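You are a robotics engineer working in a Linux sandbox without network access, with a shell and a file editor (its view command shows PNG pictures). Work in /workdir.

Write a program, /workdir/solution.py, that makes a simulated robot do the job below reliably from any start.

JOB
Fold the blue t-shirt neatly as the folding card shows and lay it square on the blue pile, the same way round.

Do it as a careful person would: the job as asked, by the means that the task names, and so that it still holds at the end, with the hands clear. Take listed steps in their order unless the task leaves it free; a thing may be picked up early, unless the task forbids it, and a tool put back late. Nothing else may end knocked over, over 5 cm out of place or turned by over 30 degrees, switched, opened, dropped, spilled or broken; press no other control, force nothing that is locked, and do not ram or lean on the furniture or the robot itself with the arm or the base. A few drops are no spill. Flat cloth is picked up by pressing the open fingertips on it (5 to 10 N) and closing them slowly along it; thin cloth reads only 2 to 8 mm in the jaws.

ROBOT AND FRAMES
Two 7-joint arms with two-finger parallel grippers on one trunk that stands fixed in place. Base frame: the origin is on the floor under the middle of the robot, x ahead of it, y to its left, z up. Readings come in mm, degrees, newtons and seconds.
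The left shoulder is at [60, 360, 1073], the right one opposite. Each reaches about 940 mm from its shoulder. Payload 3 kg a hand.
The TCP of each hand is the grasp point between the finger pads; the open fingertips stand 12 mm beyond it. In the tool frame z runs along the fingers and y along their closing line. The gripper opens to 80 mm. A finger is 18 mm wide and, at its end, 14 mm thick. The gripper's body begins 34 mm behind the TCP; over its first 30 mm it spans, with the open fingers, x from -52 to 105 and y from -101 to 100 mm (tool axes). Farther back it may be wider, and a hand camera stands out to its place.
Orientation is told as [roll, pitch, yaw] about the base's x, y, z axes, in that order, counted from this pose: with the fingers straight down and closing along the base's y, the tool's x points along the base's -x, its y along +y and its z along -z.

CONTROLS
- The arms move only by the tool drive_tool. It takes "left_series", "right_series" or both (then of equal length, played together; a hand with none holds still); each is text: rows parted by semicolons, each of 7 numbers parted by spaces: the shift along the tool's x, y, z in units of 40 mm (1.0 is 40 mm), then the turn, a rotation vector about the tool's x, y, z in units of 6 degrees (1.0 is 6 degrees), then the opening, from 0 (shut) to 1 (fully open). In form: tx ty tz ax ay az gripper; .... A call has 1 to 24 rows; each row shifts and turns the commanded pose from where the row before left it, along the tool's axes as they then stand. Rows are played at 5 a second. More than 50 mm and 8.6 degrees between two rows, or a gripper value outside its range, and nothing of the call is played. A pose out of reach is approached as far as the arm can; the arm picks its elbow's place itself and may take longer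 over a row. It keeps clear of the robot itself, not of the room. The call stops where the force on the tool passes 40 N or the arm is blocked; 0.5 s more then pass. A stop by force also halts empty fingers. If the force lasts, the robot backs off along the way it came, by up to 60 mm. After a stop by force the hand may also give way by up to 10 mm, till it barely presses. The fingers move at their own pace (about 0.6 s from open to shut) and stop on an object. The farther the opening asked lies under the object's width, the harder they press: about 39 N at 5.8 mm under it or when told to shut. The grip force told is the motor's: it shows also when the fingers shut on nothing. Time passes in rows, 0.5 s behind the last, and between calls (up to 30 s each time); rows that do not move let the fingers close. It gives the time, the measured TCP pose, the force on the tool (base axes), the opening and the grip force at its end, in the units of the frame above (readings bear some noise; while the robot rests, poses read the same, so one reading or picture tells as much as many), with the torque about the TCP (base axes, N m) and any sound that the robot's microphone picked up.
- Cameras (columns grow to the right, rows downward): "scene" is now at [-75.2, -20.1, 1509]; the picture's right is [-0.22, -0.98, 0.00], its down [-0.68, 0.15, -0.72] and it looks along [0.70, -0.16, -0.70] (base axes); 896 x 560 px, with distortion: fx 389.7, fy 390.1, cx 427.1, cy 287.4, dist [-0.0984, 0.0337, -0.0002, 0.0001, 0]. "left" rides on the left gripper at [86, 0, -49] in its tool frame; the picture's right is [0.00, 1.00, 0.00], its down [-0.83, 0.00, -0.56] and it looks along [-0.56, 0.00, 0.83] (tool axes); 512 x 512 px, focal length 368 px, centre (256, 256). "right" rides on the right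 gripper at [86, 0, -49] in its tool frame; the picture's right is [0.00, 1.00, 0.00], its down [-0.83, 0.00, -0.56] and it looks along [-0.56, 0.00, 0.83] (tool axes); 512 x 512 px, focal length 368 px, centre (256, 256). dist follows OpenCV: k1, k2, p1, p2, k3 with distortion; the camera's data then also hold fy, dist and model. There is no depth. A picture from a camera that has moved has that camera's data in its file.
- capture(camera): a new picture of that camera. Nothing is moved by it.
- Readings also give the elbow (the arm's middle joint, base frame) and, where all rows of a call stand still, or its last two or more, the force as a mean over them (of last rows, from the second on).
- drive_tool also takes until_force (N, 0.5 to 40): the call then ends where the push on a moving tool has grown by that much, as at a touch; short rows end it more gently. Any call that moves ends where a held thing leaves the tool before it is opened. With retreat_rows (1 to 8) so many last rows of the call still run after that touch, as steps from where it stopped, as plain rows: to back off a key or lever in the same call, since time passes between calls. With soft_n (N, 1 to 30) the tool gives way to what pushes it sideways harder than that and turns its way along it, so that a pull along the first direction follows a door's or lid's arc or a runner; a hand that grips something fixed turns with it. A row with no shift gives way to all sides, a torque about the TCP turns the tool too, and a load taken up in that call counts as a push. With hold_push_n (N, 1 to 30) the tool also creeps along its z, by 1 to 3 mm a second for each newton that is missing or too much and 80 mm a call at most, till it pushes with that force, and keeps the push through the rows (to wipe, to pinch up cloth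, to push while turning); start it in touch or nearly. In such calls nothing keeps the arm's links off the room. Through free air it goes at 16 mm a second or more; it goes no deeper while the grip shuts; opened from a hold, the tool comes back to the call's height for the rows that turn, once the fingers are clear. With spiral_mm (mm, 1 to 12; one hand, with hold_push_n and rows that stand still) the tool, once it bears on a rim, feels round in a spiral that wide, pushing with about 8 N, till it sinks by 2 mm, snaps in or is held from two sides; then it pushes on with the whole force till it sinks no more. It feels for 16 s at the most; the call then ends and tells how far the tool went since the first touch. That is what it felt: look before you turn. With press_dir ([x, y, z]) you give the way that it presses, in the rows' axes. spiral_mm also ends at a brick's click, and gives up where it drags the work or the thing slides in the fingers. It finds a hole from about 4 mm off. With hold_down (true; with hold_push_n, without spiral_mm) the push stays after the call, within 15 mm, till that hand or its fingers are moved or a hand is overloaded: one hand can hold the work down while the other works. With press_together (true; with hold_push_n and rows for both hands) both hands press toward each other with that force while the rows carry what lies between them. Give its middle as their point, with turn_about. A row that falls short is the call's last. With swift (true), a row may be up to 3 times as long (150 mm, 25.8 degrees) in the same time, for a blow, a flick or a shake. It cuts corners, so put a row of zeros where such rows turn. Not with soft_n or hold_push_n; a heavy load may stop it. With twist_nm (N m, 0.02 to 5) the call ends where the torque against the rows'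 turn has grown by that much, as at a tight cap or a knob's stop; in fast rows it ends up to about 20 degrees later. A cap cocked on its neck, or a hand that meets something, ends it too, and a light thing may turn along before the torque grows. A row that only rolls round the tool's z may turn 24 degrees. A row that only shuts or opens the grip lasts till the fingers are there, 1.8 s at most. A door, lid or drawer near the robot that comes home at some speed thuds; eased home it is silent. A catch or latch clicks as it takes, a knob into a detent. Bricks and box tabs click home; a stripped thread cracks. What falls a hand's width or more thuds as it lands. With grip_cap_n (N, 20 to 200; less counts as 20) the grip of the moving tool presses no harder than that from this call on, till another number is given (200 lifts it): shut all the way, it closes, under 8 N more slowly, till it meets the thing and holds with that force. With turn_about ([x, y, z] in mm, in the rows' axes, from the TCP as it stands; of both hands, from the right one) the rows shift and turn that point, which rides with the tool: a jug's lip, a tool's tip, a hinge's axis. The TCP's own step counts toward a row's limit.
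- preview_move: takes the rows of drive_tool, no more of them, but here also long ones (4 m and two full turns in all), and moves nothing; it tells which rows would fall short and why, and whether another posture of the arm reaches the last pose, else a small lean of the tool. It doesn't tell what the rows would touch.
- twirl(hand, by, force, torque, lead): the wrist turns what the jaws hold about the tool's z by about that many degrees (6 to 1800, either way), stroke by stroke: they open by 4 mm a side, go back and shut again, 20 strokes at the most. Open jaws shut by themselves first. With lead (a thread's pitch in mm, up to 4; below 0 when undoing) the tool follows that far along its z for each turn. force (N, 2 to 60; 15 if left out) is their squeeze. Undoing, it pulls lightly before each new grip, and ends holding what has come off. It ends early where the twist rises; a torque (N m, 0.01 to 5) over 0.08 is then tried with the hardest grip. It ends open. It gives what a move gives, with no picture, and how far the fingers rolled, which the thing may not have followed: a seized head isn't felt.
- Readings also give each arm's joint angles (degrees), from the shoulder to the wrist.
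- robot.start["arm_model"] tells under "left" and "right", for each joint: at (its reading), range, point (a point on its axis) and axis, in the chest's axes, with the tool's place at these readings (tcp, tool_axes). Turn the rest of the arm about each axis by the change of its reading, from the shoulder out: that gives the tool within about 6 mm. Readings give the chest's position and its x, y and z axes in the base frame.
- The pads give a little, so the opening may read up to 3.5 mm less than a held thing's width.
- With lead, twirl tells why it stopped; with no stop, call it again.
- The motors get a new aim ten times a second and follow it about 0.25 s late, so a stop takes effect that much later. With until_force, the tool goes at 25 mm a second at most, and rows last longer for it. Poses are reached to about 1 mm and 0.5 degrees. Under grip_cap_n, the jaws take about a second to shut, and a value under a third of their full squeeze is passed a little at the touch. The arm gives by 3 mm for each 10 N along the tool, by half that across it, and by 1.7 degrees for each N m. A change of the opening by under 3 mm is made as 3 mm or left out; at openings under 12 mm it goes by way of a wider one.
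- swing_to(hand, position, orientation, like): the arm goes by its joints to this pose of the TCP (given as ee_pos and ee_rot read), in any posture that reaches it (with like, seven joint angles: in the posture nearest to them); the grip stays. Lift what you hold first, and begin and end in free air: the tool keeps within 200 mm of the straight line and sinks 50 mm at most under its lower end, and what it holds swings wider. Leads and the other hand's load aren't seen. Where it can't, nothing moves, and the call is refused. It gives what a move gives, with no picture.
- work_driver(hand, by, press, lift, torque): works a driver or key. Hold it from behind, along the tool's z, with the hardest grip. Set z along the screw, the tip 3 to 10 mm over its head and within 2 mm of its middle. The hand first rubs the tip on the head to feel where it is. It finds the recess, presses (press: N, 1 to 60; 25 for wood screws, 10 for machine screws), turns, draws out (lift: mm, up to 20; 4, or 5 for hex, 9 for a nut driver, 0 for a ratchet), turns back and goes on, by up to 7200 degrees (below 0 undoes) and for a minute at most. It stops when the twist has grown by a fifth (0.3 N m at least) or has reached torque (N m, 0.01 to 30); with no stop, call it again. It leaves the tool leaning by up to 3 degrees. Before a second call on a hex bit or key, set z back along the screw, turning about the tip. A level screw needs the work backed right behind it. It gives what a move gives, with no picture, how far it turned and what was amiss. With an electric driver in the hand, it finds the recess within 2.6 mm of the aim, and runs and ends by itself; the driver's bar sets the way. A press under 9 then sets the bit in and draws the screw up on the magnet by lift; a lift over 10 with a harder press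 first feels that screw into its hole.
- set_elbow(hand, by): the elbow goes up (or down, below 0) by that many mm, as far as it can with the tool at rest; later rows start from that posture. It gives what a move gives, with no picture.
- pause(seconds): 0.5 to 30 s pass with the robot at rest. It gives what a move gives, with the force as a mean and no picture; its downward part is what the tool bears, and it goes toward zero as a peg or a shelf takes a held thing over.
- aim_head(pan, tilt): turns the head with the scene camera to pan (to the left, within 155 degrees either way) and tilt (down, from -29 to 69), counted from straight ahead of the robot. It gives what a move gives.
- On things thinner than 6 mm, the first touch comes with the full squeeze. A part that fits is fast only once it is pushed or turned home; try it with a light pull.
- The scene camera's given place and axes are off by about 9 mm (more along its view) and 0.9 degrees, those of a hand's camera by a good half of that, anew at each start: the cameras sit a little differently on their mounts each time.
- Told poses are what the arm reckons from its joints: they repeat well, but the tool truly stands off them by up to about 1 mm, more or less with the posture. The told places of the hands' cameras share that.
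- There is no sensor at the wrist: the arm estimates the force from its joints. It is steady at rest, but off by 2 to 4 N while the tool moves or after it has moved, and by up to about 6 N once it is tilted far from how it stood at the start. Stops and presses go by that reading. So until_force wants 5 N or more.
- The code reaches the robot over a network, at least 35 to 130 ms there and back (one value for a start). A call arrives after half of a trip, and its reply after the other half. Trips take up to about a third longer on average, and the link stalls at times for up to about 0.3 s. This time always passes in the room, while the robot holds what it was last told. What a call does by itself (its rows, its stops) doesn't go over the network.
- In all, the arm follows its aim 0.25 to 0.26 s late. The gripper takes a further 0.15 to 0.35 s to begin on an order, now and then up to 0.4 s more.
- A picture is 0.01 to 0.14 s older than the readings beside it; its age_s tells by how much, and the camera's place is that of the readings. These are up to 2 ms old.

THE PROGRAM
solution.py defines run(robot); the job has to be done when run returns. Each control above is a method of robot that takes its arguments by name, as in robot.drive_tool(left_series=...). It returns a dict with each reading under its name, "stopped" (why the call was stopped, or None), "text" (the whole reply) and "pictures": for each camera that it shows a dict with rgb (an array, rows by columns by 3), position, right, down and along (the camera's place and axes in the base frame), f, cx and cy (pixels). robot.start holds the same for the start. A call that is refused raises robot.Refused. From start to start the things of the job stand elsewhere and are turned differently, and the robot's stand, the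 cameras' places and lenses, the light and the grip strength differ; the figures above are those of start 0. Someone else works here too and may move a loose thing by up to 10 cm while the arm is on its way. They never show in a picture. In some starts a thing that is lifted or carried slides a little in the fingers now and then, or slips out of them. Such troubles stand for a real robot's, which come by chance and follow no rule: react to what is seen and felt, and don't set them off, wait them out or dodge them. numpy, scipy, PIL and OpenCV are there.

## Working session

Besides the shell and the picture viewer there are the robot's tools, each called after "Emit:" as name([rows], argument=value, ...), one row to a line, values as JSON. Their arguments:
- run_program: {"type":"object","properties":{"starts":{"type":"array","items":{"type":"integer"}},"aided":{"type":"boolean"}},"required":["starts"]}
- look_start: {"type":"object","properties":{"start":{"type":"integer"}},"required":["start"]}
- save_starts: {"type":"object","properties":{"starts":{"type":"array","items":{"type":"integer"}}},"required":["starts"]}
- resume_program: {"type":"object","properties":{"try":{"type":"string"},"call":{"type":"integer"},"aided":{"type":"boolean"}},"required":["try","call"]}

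Start 0 reads:
time: 0.0
left_ee_pos: [668.4, 102.9, 1080.4]
left_ee_rot: [0.0, 0.0, 0.0]
left_force: [0.0, 0.0, 0.0]
left_moment: [0.0, 0.0, 0.0]
left_grip_width: 80.2
left_grip_force: 0.1
left_joint angles: [19.6, 19.6, 3.8, 90.8, -1.4, 69.7, 23.7]
left_elbow: [231.0, 292.9, 1343.0]
right_ee_pos: [483.1, -464.1, 1031.3]
right_ee_rot: [0.0, 0.0, 0.0]
right_force: [0.0, 0.0, 0.0]
right_moment: [0.0, 0.0, 0.0]
right_grip_width: 80.2
right_grip_force: 0.0
right_joint angles: [-14.5, -16.5, 0.7, 142.8, 0.2, 53.6, -14.0]
right_elbow: [50.1, -355.9, 1399.1]
chest position: [0.1, 0.1, 1072.8]
chest axes: [[1.0, 0.0, 0.0], [0.0, 1.0, 0.0], [0.0, 0.0, 1.0]]
head pan, tilt: [-12.7, 44.3]
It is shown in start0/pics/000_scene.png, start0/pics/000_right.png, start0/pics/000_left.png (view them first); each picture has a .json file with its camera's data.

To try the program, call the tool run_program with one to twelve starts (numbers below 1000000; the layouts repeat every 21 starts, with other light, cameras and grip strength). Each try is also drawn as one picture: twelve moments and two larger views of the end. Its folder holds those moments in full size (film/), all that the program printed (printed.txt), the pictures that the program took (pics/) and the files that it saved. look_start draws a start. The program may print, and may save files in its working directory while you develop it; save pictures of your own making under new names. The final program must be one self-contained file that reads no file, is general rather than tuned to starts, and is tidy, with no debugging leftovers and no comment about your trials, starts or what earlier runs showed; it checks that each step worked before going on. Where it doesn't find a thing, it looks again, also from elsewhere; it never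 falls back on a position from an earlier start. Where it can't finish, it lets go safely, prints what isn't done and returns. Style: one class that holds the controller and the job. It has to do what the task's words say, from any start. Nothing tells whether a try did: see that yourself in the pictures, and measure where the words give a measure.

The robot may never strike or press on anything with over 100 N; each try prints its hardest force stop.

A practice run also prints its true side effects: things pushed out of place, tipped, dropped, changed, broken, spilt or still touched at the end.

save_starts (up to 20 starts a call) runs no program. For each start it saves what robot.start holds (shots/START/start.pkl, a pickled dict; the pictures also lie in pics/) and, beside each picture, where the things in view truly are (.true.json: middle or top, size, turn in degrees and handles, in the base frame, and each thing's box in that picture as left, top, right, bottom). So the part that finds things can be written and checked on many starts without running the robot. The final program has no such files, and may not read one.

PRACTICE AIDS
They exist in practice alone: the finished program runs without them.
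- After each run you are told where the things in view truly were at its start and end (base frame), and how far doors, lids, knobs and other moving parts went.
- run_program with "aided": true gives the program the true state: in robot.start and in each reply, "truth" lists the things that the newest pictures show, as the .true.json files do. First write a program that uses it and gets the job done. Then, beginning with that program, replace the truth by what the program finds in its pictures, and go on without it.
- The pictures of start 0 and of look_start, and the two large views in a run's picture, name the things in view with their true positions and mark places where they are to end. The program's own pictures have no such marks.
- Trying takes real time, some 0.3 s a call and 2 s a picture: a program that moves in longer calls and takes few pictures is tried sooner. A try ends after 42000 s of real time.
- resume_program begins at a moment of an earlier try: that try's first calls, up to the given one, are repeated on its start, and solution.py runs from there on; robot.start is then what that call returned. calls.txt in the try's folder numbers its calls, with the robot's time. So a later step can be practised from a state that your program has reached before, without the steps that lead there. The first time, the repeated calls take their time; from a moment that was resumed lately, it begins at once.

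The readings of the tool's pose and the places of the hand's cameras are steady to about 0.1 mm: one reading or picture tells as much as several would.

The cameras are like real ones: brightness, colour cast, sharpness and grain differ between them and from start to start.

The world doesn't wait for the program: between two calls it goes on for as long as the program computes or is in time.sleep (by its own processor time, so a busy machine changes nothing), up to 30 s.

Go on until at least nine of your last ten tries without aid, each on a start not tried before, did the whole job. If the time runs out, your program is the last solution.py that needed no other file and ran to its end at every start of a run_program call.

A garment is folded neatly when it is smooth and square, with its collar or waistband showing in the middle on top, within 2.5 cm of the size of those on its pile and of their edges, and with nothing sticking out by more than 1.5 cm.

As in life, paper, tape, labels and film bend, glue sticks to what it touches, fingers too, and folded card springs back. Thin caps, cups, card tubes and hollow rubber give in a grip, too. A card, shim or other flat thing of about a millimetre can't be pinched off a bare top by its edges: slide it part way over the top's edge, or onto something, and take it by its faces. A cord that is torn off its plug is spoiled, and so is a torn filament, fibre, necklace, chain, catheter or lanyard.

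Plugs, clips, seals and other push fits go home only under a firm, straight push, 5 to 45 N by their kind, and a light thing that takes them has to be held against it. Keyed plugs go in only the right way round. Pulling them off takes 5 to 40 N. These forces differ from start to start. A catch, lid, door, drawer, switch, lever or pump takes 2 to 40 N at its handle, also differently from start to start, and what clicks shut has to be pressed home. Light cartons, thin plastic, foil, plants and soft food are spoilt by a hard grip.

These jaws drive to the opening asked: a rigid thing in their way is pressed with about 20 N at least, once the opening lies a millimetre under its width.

```bash
cd /workdir; ls -laR . | head -50; cat start0/pics/*.json; nproc; free -g
```

```text
.:
total 16
drwxr-xr-x  4 agent agent 4096 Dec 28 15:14 .
drwxr-xr-x 22 root  root  4096 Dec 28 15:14 ..
drwxr-xr-x  2 agent agent 4096 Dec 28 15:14 pics
drwxr-xr-x  3 agent agent 4096 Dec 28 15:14 start0

./pics:
total 8
drwxr-xr-x 2 agent agent 4096 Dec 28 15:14 .
drwxr-xr-x 4 agent agent 4096 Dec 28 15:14 ..

./start0:
total 12
drwxr-xr-x 3 agent agent 4096 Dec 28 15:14 .
drwxr-xr-x 4 agent agent 4096 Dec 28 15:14 ..
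drwxr-xr-x 2 agent agent 4096 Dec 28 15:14 pics

./start0/pics:
total 1264
drwxr-xr-x 2 agent agent   4096 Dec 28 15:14 .
drwxr-xr-x 3 agent agent   4096 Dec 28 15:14 ..
-rw-r--r-- 1 agent agent    193 Jan  1  1970 000_left.json
-rw-r--r-- 1 agent agent 306206 Jan  1  1970 000_left.png
-rw-r--r-- 1 agent agent    196 Jan  1  1970 000_right.json
-rw-r--r-- 1 agent agent 314028 Jan  1  1970 000_right.png
-rw-r--r-- 1 agent agent    275 Jan  1  1970 000_scene.json
-rw-r--r-- 1 agent agent 648644 Jan  1  1970 000_scene.png
{"position": [582.4, 102.4, 1129.2], "right": [0.001, 1.0, -0.0006], "down": [0.8269, -0.0005, 0.5622], "along": [0.5622, -0.001, -0.8269], "f": 368.1, "cx": 256.0, "cy": 256.0, "age_s": 0.038}{"position": [397.1, -464.4, 1078.7], "right": [0.0005, 1.0, -0.0002], "down": [0.8274, -0.0003, 0.5617], "along": [0.5617, -0.0004, -0.8274], "f": 368.1, "cx": 256.0, "cy": 256.0, "age_s": 0.029}{"position": [-75.2, -20.1, 1509.0], "right": [-0.2204, -0.9754, 0.0], "down": [-0.6815, 0.154, -0.7154], "along": [0.6978, -0.1576, -0.6987], "f": 389.7, "cx": 427.1, "cy": 287.4, "fy": 390.1, "dist": [-0.0984, 0.0337, -0.0002, 0.0001, 0], "model": "radial", "age_s": 0.041}2
               total        used        free      shared  buff/cache   available
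Mem:               3           0           3           0           0           3
Swap:              0           0           0
```

View /workdir/start0/pics/000_scene.png

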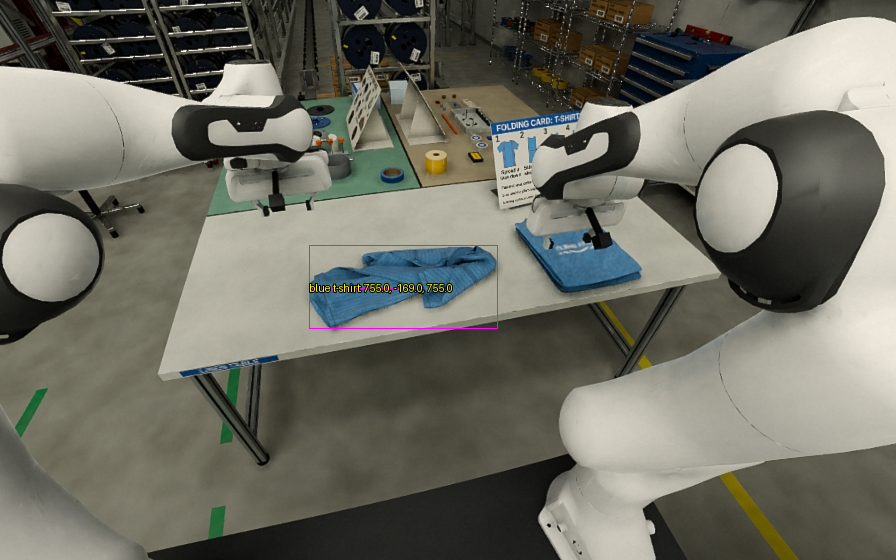

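View /workdir/start0/pics/000_right.png

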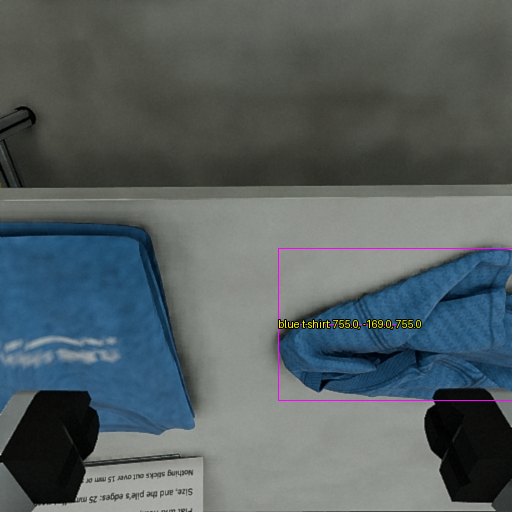

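View /workdir/start0/pics/000_left.png

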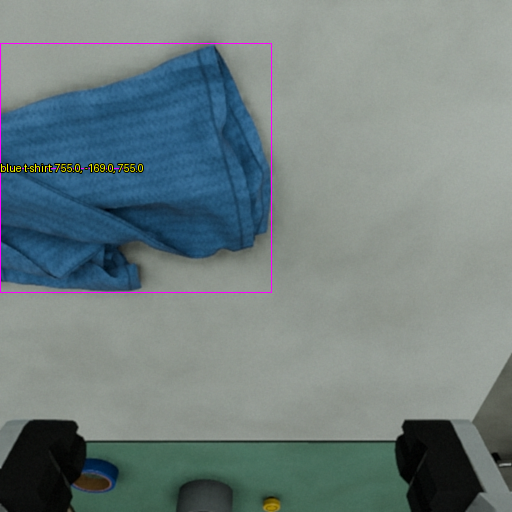

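Emit:
save_starts(starts=[0,1,2,3,4,5,6,7,8,9,10,11])

```text
shots/0: start.pkl, pics/000_scene.true.json, pics/000_right.true.json, pics/000_left.true.json
shots/1: start.pkl, pics/000_scene.true.json, pics/000_right.true.json, pics/000_left.true.json
shots/2: start.pkl, pics/000_scene.true.json, pics/000_right.true.json, pics/000_left.true.json
shots/3: start.pkl, pics/000_scene.true.json, pics/000_right.true.json, pics/000_left.true.json
shots/4: start.pkl, pics/000_scene.true.json, pics/000_right.true.json, pics/000_left.true.json
shots/5: start.pkl, pics/000_scene.true.json, pics/000_right.true.json, pics/000_left.true.json
shots/6: start.pkl, pics/000_scene.true.json, pics/000_right.true.json, pics/000_left.true.json
shots/7: start.pkl, pics/000_scene.true.json, pics/000_right.true.json, pics/000_left.true.json
shots/8: start.pkl, pics/000_scene.true.json, pics/000_right.true.json, pics/000_left.true.json
shots/9: start.pkl, pics/000_scene.true.json, pics/000_right.true.json, pics/000_left.true.json
shots/10: start.pkl, pics/000_scene.true.json, pics/000_right.true.json, pics/000_left.true.json
shots/11: start.pkl, pics/000_scene.true.json, pics/000_right.true.json, pics/000_left.true.json
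```

Emit:
look_start(start=1)

```text
time: 0.0
left_ee_pos: [610.4, 30.0, 1029.8]
left_ee_rot: [0.0, 0.0, 0.0]
left_force: [0.0, 0.0, 0.0]
left_moment: [0.0, 0.0, 0.0]
left_grip_width: 80.0
left_grip_force: 0.1
left_joint angles: [26.5, 18.2, 5.0, 100.3, -1.8, 61.5, 32.1]
left_elbow: [215.1, 275.1, 1346.9]
right_ee_pos: [528.0, -344.4, 1066.4]
right_ee_rot: [0.0, 0.0, 0.0]
right_force: [0.0, 0.0, 0.0]
right_moment: [0.0, 0.0, 0.0]
right_grip_width: 80.0
right_grip_force: 0.1
right_joint angles: [1.7, -13.2, 0.2, 134.1, 0.0, 59.1, 1.9]
right_elbow: [68.1, -359.8, 1398.8]
chest position: [0.1, 0.2, 1072.9]
chest axes: [[1.0, 0.0, 0.0], [0.0, 1.0, 0.0], [0.0, 0.0, 1.0]]
head pan, tilt: [-7.9, 44.8]
pictures: runs/002_start1/pics/000_scene.png, runs/002_start1/pics/000_right.png, runs/002_start1/pics/000_left.png
```

Emit:
save_starts(starts=[12,13,14,15,16,17,18,19,20])

```text
shots/12: start.pkl, pics/000_scene.true.json, pics/000_right.true.json, pics/000_left.true.json
shots/13: start.pkl, pics/000_scene.true.json, pics/000_right.true.json, pics/000_left.true.json
shots/14: start.pkl, pics/000_scene.true.json, pics/000_right.true.json, pics/000_left.true.json
shots/15: start.pkl, pics/000_scene.true.json, pics/000_right.true.json, pics/000_left.true.json
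shots/16: start.pkl, pics/000_scene.true.json, pics/000_right.true.json, pics/000_left.true.json
shots/17: start.pkl, pics/000_scene.true.json, pics/000_right.true.json, pics/000_left.true.json
shots/18: start.pkl, pics/000_scene.true.json, pics/000_right.true.json, pics/000_left.true.json
shots/19: start.pkl, pics/000_scene.true.json, pics/000_right.true.json, pics/000_left.true.json
shots/20: start.pkl, pics/000_scene.true.json, pics/000_right.true.json, pics/000_left.true.json
```

```bash
cd /workdir; ls -R . | head -60; cat shots/0/pics/*.true.json; python3 -c "
import pickle
d=pickle.load(open('shots/0/start.pkl','rb'))
for k,v in d.items():
    if k!='pictures': print(k,v)
print({k:list(v.keys()) for k,v in d['pictures'].items()})
"; pip list 2>/dev/null; which gcc g++ cc clang
```

```text
.:
pics
runs
shots
start0

./pics:

./runs:
002_start1

./runs/002_start1:
pics

./runs/002_start1/pics:
000_left.json
000_left.png
000_right.json
000_right.png
000_scene.json
000_scene.png

./shots:
0
1
10
11
12
13
14
15
16
17
18
19
2
20
3
4
5
6
7
8
9

./shots/0:
pics
start.pkl

./shots/0/pics:
000_left.json
000_left.png
000_left.true.json
000_right.json
000_right.png
000_right.true.json
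000_scene.json
000_scene.png
000_scene.true.json

{"time_s": 0.0, "things": [{"name": "blue t-shirt", "centre": [755.0, -169.0, 755.0], "corners": [[801.0, -419.0, 760.0], [802.0, 121.0, 744.0], [608.0, 72.0, 756.0], [726.0, -424.0, 751.0]], "top_z": 796.0, "own_corners": [[814.0, 105.0, 755.0], [786.0, 92.0, 742.0], [859.0, -56.0, 771.0], [624.0, -208.0, 751.0]], "lies_open": 0.32, "neck": [786.0, -319.0, 747.0], "box": [0, 43, 271, 292]}]}{"time_s": 0.0, "things": [{"name": "blue t-shirt", "centre": [755.0, -169.0, 755.0], "corners": [[801.0, -419.0, 760.0], [802.0, 121.0, 744.0], [608.0, 72.0, 756.0], [726.0, -424.0, 751.0]], "top_z": 796.0, "own_corners": [[814.0, 105.0, 755.0], [786.0, 92.0, 742.0], [859.0, -56.0, 771.0], [624.0, -208.0, 751.0]], "lies_open": 0.32, "neck": [786.0, -319.0, 747.0], "box": [278, 248, 512, 400]}]}{"time_s": 0.0, "things": [{"name": "blue t-shirt", "centre": [755.0, -169.0, 755.0], "corners": [[801.0, -419.0, 760.0], [802.0, 121.0, 744.0], [608.0, 72.0, 756.0], [726.0, -424.0, 751.0]], "top_z": 796.0, "own_corners": [[814.0, 105.0, 755.0], [786.0, 92.0, 742.0], [859.0, -56.0, 771.0], [624.0, -208.0, 751.0]], "lies_open": 0.32, "neck": [786.0, -319.0, 747.0], "box": [309, 245, 497, 328]}]}stopped None
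text time: 0.0
left_ee_pos: [668.4, 102.9, 1080.4]
left_ee_rot: [0.0, 0.0, 0.0]
left_force: [0.0, 0.0, 0.0]
left_moment: [0.0, 0.0, 0.0]
left_grip_width: 80.2
left_grip_force: 0.1
left_joint angles: [19.6, 19.6, 3.8, 90.8, -1.4, 69.7, 23.7]
left_elbow: [231.0, 292.9, 1343.0]
right_ee_pos: [483.1, -464.1, 1031.3]
right_ee_rot: [0.0, 0.0, 0.0]
right_force: [0.0, 0.0, 0.0]
right_moment: [0.0, 0.0, 0.0]
right_grip_width: 80.2
right_grip_force: 0.0
right_joint angles: [-14.5, -16.5, 0.7, 142.8, 0.2, 53.6, -14.0]
right_elbow: [50.1, -355.9, 1399.1]
chest position: [0.1, 0.1, 1072.8]
chest axes: [[1.0, 0.0, 0.0], [0.0, 1.0, 0.0], [0.0, 0.0, 1.0]]
head pan, tilt: [-12.7, 44.3]
time 0.0
left_ee_pos [668.4, 102.9, 1080.4]
left_ee_rot [0.0, 0.0, 0.0]
left_force [0.0, 0.0, 0.0]
left_moment [0.0, 0.0, 0.0]
left_grip_width 80.2
left_grip_force 0.1
left_joint angles [19.6, 19.6, 3.8, 90.8, -1.4, 69.7, 23.7]
left_elbow [231.0, 292.9, 1343.0]
right_ee_pos [483.1, -464.1, 1031.3]
right_ee_rot [0.0, 0.0, 0.0]
right_force [0.0, 0.0, 0.0]
right_moment [0.0, 0.0, 0.0]
right_grip_width 80.2
right_grip_force 0.0
right_joint angles [-14.5, -16.5, 0.7, 142.8, 0.2, 53.6, -14.0]
right_elbow [50.1, -355.9, 1399.1]
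chest position [0.1, 0.1, 1072.8]
chest axes [[1.0, 0.0, 0.0], [0.0, 1.0, 0.0], [0.0, 0.0, 1.0]]
head pan, tilt [-12.7, 44.3]
arm_model {'left': {'at': [19.65, 19.58, 3.85, 90.76, -1.37, 69.69, 23.72], 'range': [[-164.0, 164.0], [-99.0, 99.0], [-164.0, 164.0], [6.0, 174.0], [-164.0, 164.0], [-33.0, 179.0], [-209.0, 119.0]], 'point': [[60.0, 360.0, 0.0], [60.0, 360.0, 0.0], [159.7, 324.4, 297.7], [230.9, 293.1, 270.2], [587.6, 138.4, 214.4], [587.6, 138.4, 214.4], [668.2, 102.9, 107.4]], 'axis': [[0.0, 0.0, -1.0], [0.3362, 0.9418, 0.0], [-0.3156, 0.1127, -0.9422], [0.395, 0.9184, -0.0225], [-0.8586, 0.3777, 0.3467], [0.4027, 0.9154, -0.0001], [-0.0004, 0.0003, 1.0]], 'slides': [False, False, False, False, False, False, False], 'tcp': [668.2, 102.9, 7.4], 'tool_axes': [[-1.0, 0.0004, -0.0004], [0.0004, 1.0, -0.0003], [0.0004, -0.0003, -1.0]]}, 'right': {'at': [-14.51, -16.49, 0.69, 142.84, 0.25, 53.64, -14.0], 'range': [[-164.0, 164.0], [-99.0, 99.0], [-164.0, 164.0], [6.0, 174.0], [-164.0, 164.0], [-33.0, 179.0], [-209.0, 119.0]], 'point': [[60.0, -360.0, 0.0], [60.0, -360.0, 0.0], [-26.8, -337.5, 303.0], [50.0, -356.4, 326.4], [397.6, -442.6, 165.2], [397.6, -442.6, 165.2], [483.0, -463.9, 58.2]], 'axis': [[0.0, 0.0, 1.0], [0.2505, 0.9681, 0.0], [-0.2748, 0.0711, 0.9589], [0.2393, 0.9709, -0.0034], [0.7815, -0.1947, -0.5928], [0.2418, 0.9703, 0.0001], [0.0001, 0.0, -1.0]], 'slides': [False, False, False, False, False, False, False], 'tcp': [483.0, -463.9, -41.8], 'tool_axes': [[-1.0, -0.0001, -0.0001], [-0.0001, 1.0, 0.0], [0.0001, 0.0, -1.0]]}}
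{'scene': ['position', 'right', 'down', 'along', 'f', 'cx', 'cy', 'fy', 'dist', 'model', 'age_s', 'rgb'], 'right': ['position', 'right', 'down', 'along', 'f', 'cx', 'cy', 'age_s', 'rgb'], 'left': ['position', 'right', 'down', 'along', 'f', 'cx', 'cy', 'age_s', 'rgb']}which: no gcc in (/usr/local/sbin:/usr/local/bin:/usr/sbin:/usr/bin:/sbin:/bin)
which: no g++ in (/usr/local/sbin:/usr/local/bin:/usr/sbin:/usr/bin:/sbin:/bin)
which: no cc in (/usr/local/sbin:/usr/local/bin:/usr/sbin:/usr/bin:/sbin:/bin)
which: no clang in (/usr/local/sbin:/usr/local/bin:/usr/sbin:/usr/bin:/sbin:/bin)
```

View /workdir/runs/002_start1/pics/000_scene.png

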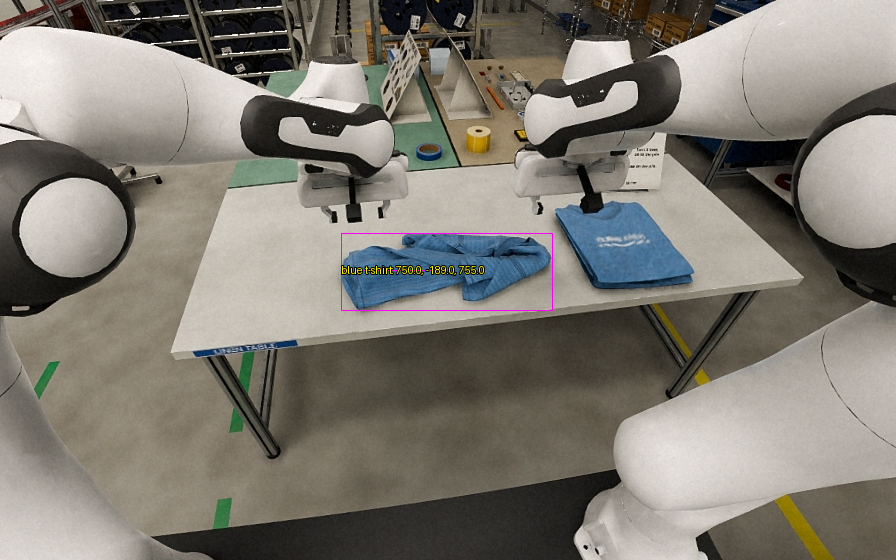

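```bash
cd /workdir; python3 -V; python3 -c "
import numpy, scipy, cv2, PIL; print(numpy.__version__, scipy.__version__, cv2.__version__, PIL.__version__)
import pkgutil; print([m.name for m in pkgutil.iter_modules() if 'site-packages' in str(m.module_finder) or 'dist-packages' in str(m.module_finder)])"
for i in $(seq 0 20); do echo $i $(cat shots/$i/pics/000_scene.true.json); done
python3 -c "
import cv2, numpy as np
for k in range(2):
    ims=[]
    for i in range(k*12,k*12+12):
        im=cv2.imread(f'shots/{min(i,20)}/pics/000_scene.png')[80:420,130:830].copy()
        cv2.putText(im,str(i),(10,30),0,1,(0,0,255),2)
        ims.append(im)
    cv2.imwrite(f'pics/all{k}.jpg',np.vstack([np.hstack(ims[j*3:j*3+3]) for j in range(4)]))
"
```

```text
Python 3.13.15
2.3.5 1.16.1 4.12.0 12.3.0
['OpenGL', 'PIL', 'absl', 'etils', 'fsspec', 'glfw', 'importlib_resources', 'mujoco', 'numpy', 'scipy', 'typing_extensions', 'zipp']
0 {"time_s": 0.0, "things": [{"name": "blue t-shirt", "centre": [755.0, -169.0, 755.0], "corners": [[801.0, -419.0, 760.0], [802.0, 121.0, 744.0], [608.0, 72.0, 756.0], [726.0, -424.0, 751.0]], "top_z": 796.0, "own_corners": [[814.0, 105.0, 755.0], [786.0, 92.0, 742.0], [859.0, -56.0, 771.0], [624.0, -208.0, 751.0]], "lies_open": 0.32, "neck": [786.0, -319.0, 747.0], "box": [309, 245, 497, 328]}]}
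1 {"time_s": 0.0, "things": [{"name": "blue t-shirt", "centre": [750.0, -189.0, 755.0], "corners": [[818.0, 96.0, 744.0], [621.0, 62.0, 756.0], [703.0, -441.0, 751.0], [778.0, -441.0, 760.0]], "top_z": 796.0, "own_corners": [[829.0, 80.0, 755.0], [800.0, 69.0, 742.0], [863.0, -84.0, 771.0], [617.0, -219.0, 751.0]], "lies_open": 0.32, "neck": [770.0, -341.0, 747.0], "box": [341, 233, 552, 310]}]}
2 {"time_s": 0.0, "things": [{"name": "blue t-shirt", "centre": [661.0, -207.0, 755.0], "corners": [[696.0, -458.0, 760.0], [720.0, 80.0, 744.0], [524.0, 40.0, 756.0], [620.0, -460.0, 751.0]], "top_z": 796.0, "own_corners": [[732.0, 64.0, 755.0], [703.0, 53.0, 742.0], [770.0, -99.0, 771.0], [528.0, -241.0, 751.0]], "lies_open": 0.32, "neck": [685.0, -358.0, 747.0], "box": [313, 235, 518, 329]}]}
3 {"time_s": 0.0, "things": [{"name": "blue t-shirt", "centre": [777.0, -188.0, 755.0], "corners": [[842.0, 98.0, 744.0], [645.0, 61.0, 756.0], [733.0, -441.0, 751.0], [808.0, -440.0, 760.0]], "top_z": 796.0, "own_corners": [[853.0, 82.0, 755.0], [824.0, 71.0, 742.0], [888.0, -82.0, 771.0], [644.0, -219.0, 751.0]], "lies_open": 0.32, "neck": [799.0, -340.0, 747.0], "box": [311, 236, 559, 328]}]}
4 {"time_s": 0.0, "things": [{"name": "blue t-shirt", "centre": [745.0, -171.0, 755.0], "corners": [[811.0, -415.0, 760.0], [768.0, 122.0, 744.0], [579.0, 58.0, 756.0], [737.0, -427.0, 751.0]], "top_z": 796.0, "own_corners": [[781.0, 108.0, 755.0], [754.0, 93.0, 742.0], [840.0, -49.0, 771.0], [618.0, -220.0, 751.0]], "lies_open": 0.32, "neck": [788.0, -317.0, 747.0], "box": [294, 218, 537, 335]}]}
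5 {"time_s": 0.0, "things": [{"name": "blue t-shirt", "centre": [717.0, -244.0, 755.0], "corners": [[765.0, -493.0, 760.0], [761.0, 46.0, 744.0], [568.0, -5.0, 756.0], [690.0, -499.0, 751.0]], "top_z": 796.0, "own_corners": [[774.0, 31.0, 755.0], [746.0, 18.0, 742.0], [821.0, -130.0, 771.0], [587.0, -285.0, 751.0]], "lies_open": 0.32, "neck": [749.0, -394.0, 747.0], "box": [178, 251, 399, 403]}]}
6 {"time_s": 0.0, "things": [{"name": "blue t-shirt", "centre": [779.0, -184.0, 755.0], "corners": [[820.0, -435.0, 760.0], [832.0, 104.0, 744.0], [637.0, 60.0, 756.0], [744.0, -438.0, 751.0]], "top_z": 796.0, "own_corners": [[844.0, 89.0, 755.0], [815.0, 77.0, 742.0], [885.0, -73.0, 771.0], [647.0, -221.0, 751.0]], "lies_open": 0.32, "neck": [806.0, -335.0, 747.0], "box": [322, 243, 535, 325]}]}
7 {"time_s": 0.0, "things": [{"name": "blue t-shirt", "centre": [676.0, -253.0, 755.0], "corners": [[707.0, -505.0, 760.0], [739.0, 33.0, 744.0], [542.0, -4.0, 756.0], [632.0, -506.0, 751.0]], "top_z": 796.0, "own_corners": [[750.0, 17.0, 755.0], [721.0, 6.0, 742.0], [786.0, -146.0, 771.0], [543.0, -285.0, 751.0]], "lies_open": 0.32, "neck": [698.0, -404.0, 747.0], "box": [334, 251, 544, 343]}]}
8 {"time_s": 0.0, "things": [{"name": "blue t-shirt", "centre": [745.0, -171.0, 755.0], "corners": [[811.0, -416.0, 760.0], [768.0, 121.0, 744.0], [579.0, 57.0, 756.0], [736.0, -427.0, 751.0]], "top_z": 796.0, "own_corners": [[782.0, 107.0, 755.0], [755.0, 92.0, 742.0], [840.0, -50.0, 771.0], [618.0, -221.0, 751.0]], "lies_open": 0.32, "neck": [788.0, -318.0, 747.0], "box": [300, 223, 501, 323]}]}
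9 {"time_s": 0.0, "things": [{"name": "blue t-shirt", "centre": [729.0, -206.0, 755.0], "corners": [[784.0, -453.0, 760.0], [765.0, 86.0, 744.0], [573.0, 30.0, 756.0], [709.0, -461.0, 751.0]], "top_z": 796.0, "own_corners": [[778.0, 71.0, 755.0], [750.0, 57.0, 742.0], [829.0, -89.0, 771.0], [599.0, -249.0, 751.0]], "lies_open": 0.32, "neck": [765.0, -354.0, 747.0], "box": [265, 198, 494, 317]}]}
10 {"time_s": 0.0, "things": [{"name": "blue t-shirt", "centre": [760.0, -206.0, 755.0], "corners": [[832.0, 78.0, 744.0], [634.0, 46.0, 756.0], [709.0, -457.0, 751.0], [785.0, -459.0, 760.0]], "top_z": 796.0, "own_corners": [[842.0, 62.0, 755.0], [813.0, 52.0, 742.0], [874.0, -102.0, 771.0], [626.0, -234.0, 751.0]], "lies_open": 0.32, "neck": [778.0, -358.0, 747.0], "box": [291, 231, 545, 328]}, {"name": "folded blue t-shirt", "centre": [710.0, -654.0, 769.0], "size": [286.0, 372.0, 20.0], "yaw": -89.0, "tilt": 0, "foot_top_z": [760.0, 779.0], "box": [544, 203, 720, 310]}, {"name": "folded blue t-shirt", "centre": [716.0, -662.0, 749.0], "size": [286.0, 372.0, 20.0], "yaw": -91.0, "tilt": 0, "foot_top_z": [736.0, 762.0], "box": [547, 227, 719, 317]}]}
11 {"time_s": 0.0, "things": [{"name": "blue t-shirt", "centre": [711.0, -231.0, 755.0], "corners": [[769.0, -477.0, 760.0], [743.0, 61.0, 744.0], [552.0, 3.0, 756.0], [694.0, -486.0, 751.0]], "top_z": 796.0, "own_corners": [[756.0, 47.0, 755.0], [729.0, 32.0, 742.0], [809.0, -112.0, 771.0], [582.0, -276.0, 751.0]], "lies_open": 0.32, "neck": [749.0, -378.0, 747.0], "box": [320, 221, 526, 322]}]}
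12 {"time_s": 0.0, "things": [{"name": "blue t-shirt", "centre": [719.0, -277.0, 755.0], "corners": [[787.0, 8.0, 744.0], [590.0, -26.0, 756.0], [672.0, -529.0, 751.0], [747.0, -529.0, 760.0]], "top_z": 796.0, "own_corners": [[798.0, -8.0, 755.0], [769.0, -19.0, 742.0], [831.0, -172.0, 771.0], [586.0, -307.0, 751.0]], "lies_open": 0.32, "neck": [739.0, -429.0, 747.0], "box": [264, 213, 496, 328]}]}
13 {"time_s": 0.0, "things": [{"name": "blue t-shirt", "centre": [755.0, -174.0, 755.0], "corners": [[819.0, -420.0, 760.0], [781.0, 118.0, 744.0], [591.0, 55.0, 756.0], [744.0, -430.0, 751.0]], "top_z": 796.0, "own_corners": [[794.0, 104.0, 755.0], [767.0, 89.0, 742.0], [851.0, -54.0, 771.0], [627.0, -223.0, 751.0]], "lies_open": 0.31, "neck": [796.0, -321.0, 747.0], "box": [272, 260, 504, 374]}]}
14 {"time_s": 0.0, "things": [{"name": "blue t-shirt", "centre": [722.0, -174.0, 755.0], "corners": [[756.0, -426.0, 760.0], [782.0, 113.0, 744.0], [585.0, 73.0, 756.0], [681.0, -427.0, 751.0]], "top_z": 796.0, "own_corners": [[793.0, 97.0, 755.0], [764.0, 86.0, 742.0], [831.0, -66.0, 771.0], [589.0, -208.0, 751.0]], "lies_open": 0.32, "neck": [746.0, -325.0, 747.0], "box": [327, 245, 555, 331]}]}
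15 {"time_s": 0.0, "things": [{"name": "blue t-shirt", "centre": [710.0, -250.0, 755.0], "corners": [[751.0, -501.0, 760.0], [762.0, 39.0, 744.0], [567.0, -7.0, 756.0], [676.0, -504.0, 751.0]], "top_z": 796.0, "own_corners": [[774.0, 23.0, 755.0], [746.0, 11.0, 742.0], [816.0, -139.0, 771.0], [578.0, -287.0, 751.0]], "lies_open": 0.32, "neck": [738.0, -401.0, 747.0], "box": [316, 228, 509, 324]}]}
16 {"time_s": 0.0, "things": [{"name": "blue t-shirt", "centre": [762.0, -154.0, 755.0], "corners": [[835.0, -397.0, 760.0], [778.0, 139.0, 744.0], [590.0, 70.0, 756.0], [760.0, -411.0, 751.0]], "top_z": 796.0, "own_corners": [[792.0, 125.0, 755.0], [765.0, 109.0, 742.0], [854.0, -31.0, 771.0], [636.0, -207.0, 751.0]], "lies_open": 0.32, "neck": [809.0, -300.0, 747.0], "box": [278, 214, 478, 322]}, {"name": "folded blue t-shirt", "centre": [764.0, -671.0, 769.0], "size": [286.0, 372.0, 20.0], "yaw": -87.0, "tilt": 0, "foot_top_z": [760.0, 779.0], "box": [497, 178, 634, 263]}]}
17 {"time_s": 0.0, "things": [{"name": "blue t-shirt", "centre": [734.0, -141.0, 755.0], "corners": [[774.0, -391.0, 760.0], [787.0, 148.0, 744.0], [592.0, 104.0, 756.0], [699.0, -394.0, 751.0]], "top_z": 796.0, "own_corners": [[799.0, 133.0, 755.0], [771.0, 120.0, 742.0], [841.0, -30.0, 771.0], [602.0, -177.0, 751.0]], "lies_open": 0.32, "neck": [761.0, -291.0, 747.0], "box": [288, 245, 518, 337]}]}
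18 {"time_s": 0.0, "things": [{"name": "blue t-shirt", "centre": [682.0, -246.0, 755.0], "corners": [[770.0, 34.0, 744.0], [571.0, 14.0, 756.0], [615.0, -494.0, 751.0], [691.0, -500.0, 760.0]], "top_z": 796.0, "own_corners": [[780.0, 17.0, 755.0], [750.0, 8.0, 742.0], [801.0, -149.0, 771.0], [546.0, -266.0, 751.0]], "lies_open": 0.32, "neck": [690.0, -399.0, 747.0], "box": [276, 210, 526, 315]}]}
19 {"time_s": 0.0, "things": [{"name": "blue t-shirt", "centre": [765.0, -148.0, 755.0], "corners": [[822.0, -395.0, 760.0], [798.0, 143.0, 744.0], [606.0, 85.0, 756.0], [748.0, -404.0, 751.0]], "top_z": 796.0, "own_corners": [[811.0, 129.0, 755.0], [783.0, 114.0, 742.0], [863.0, -30.0, 771.0], [636.0, -194.0, 751.0]], "lies_open": 0.31, "neck": [802.0, -296.0, 747.0], "box": [299, 241, 494, 327]}]}
20 {"time_s": 0.0, "things": [{"name": "blue t-shirt", "centre": [678.0, -240.0, 755.0], "corners": [[768.0, 39.0, 744.0], [569.0, 20.0, 756.0], [612.0, -488.0, 751.0], [687.0, -494.0, 760.0]], "top_z": 796.0, "own_corners": [[778.0, 22.0, 755.0], [748.0, 14.0, 742.0], [798.0, -144.0, 771.0], [543.0, -259.0, 751.0]], "lies_open": 0.32, "neck": [686.0, -393.0, 747.0], "box": [311, 230, 526, 314]}]}
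```

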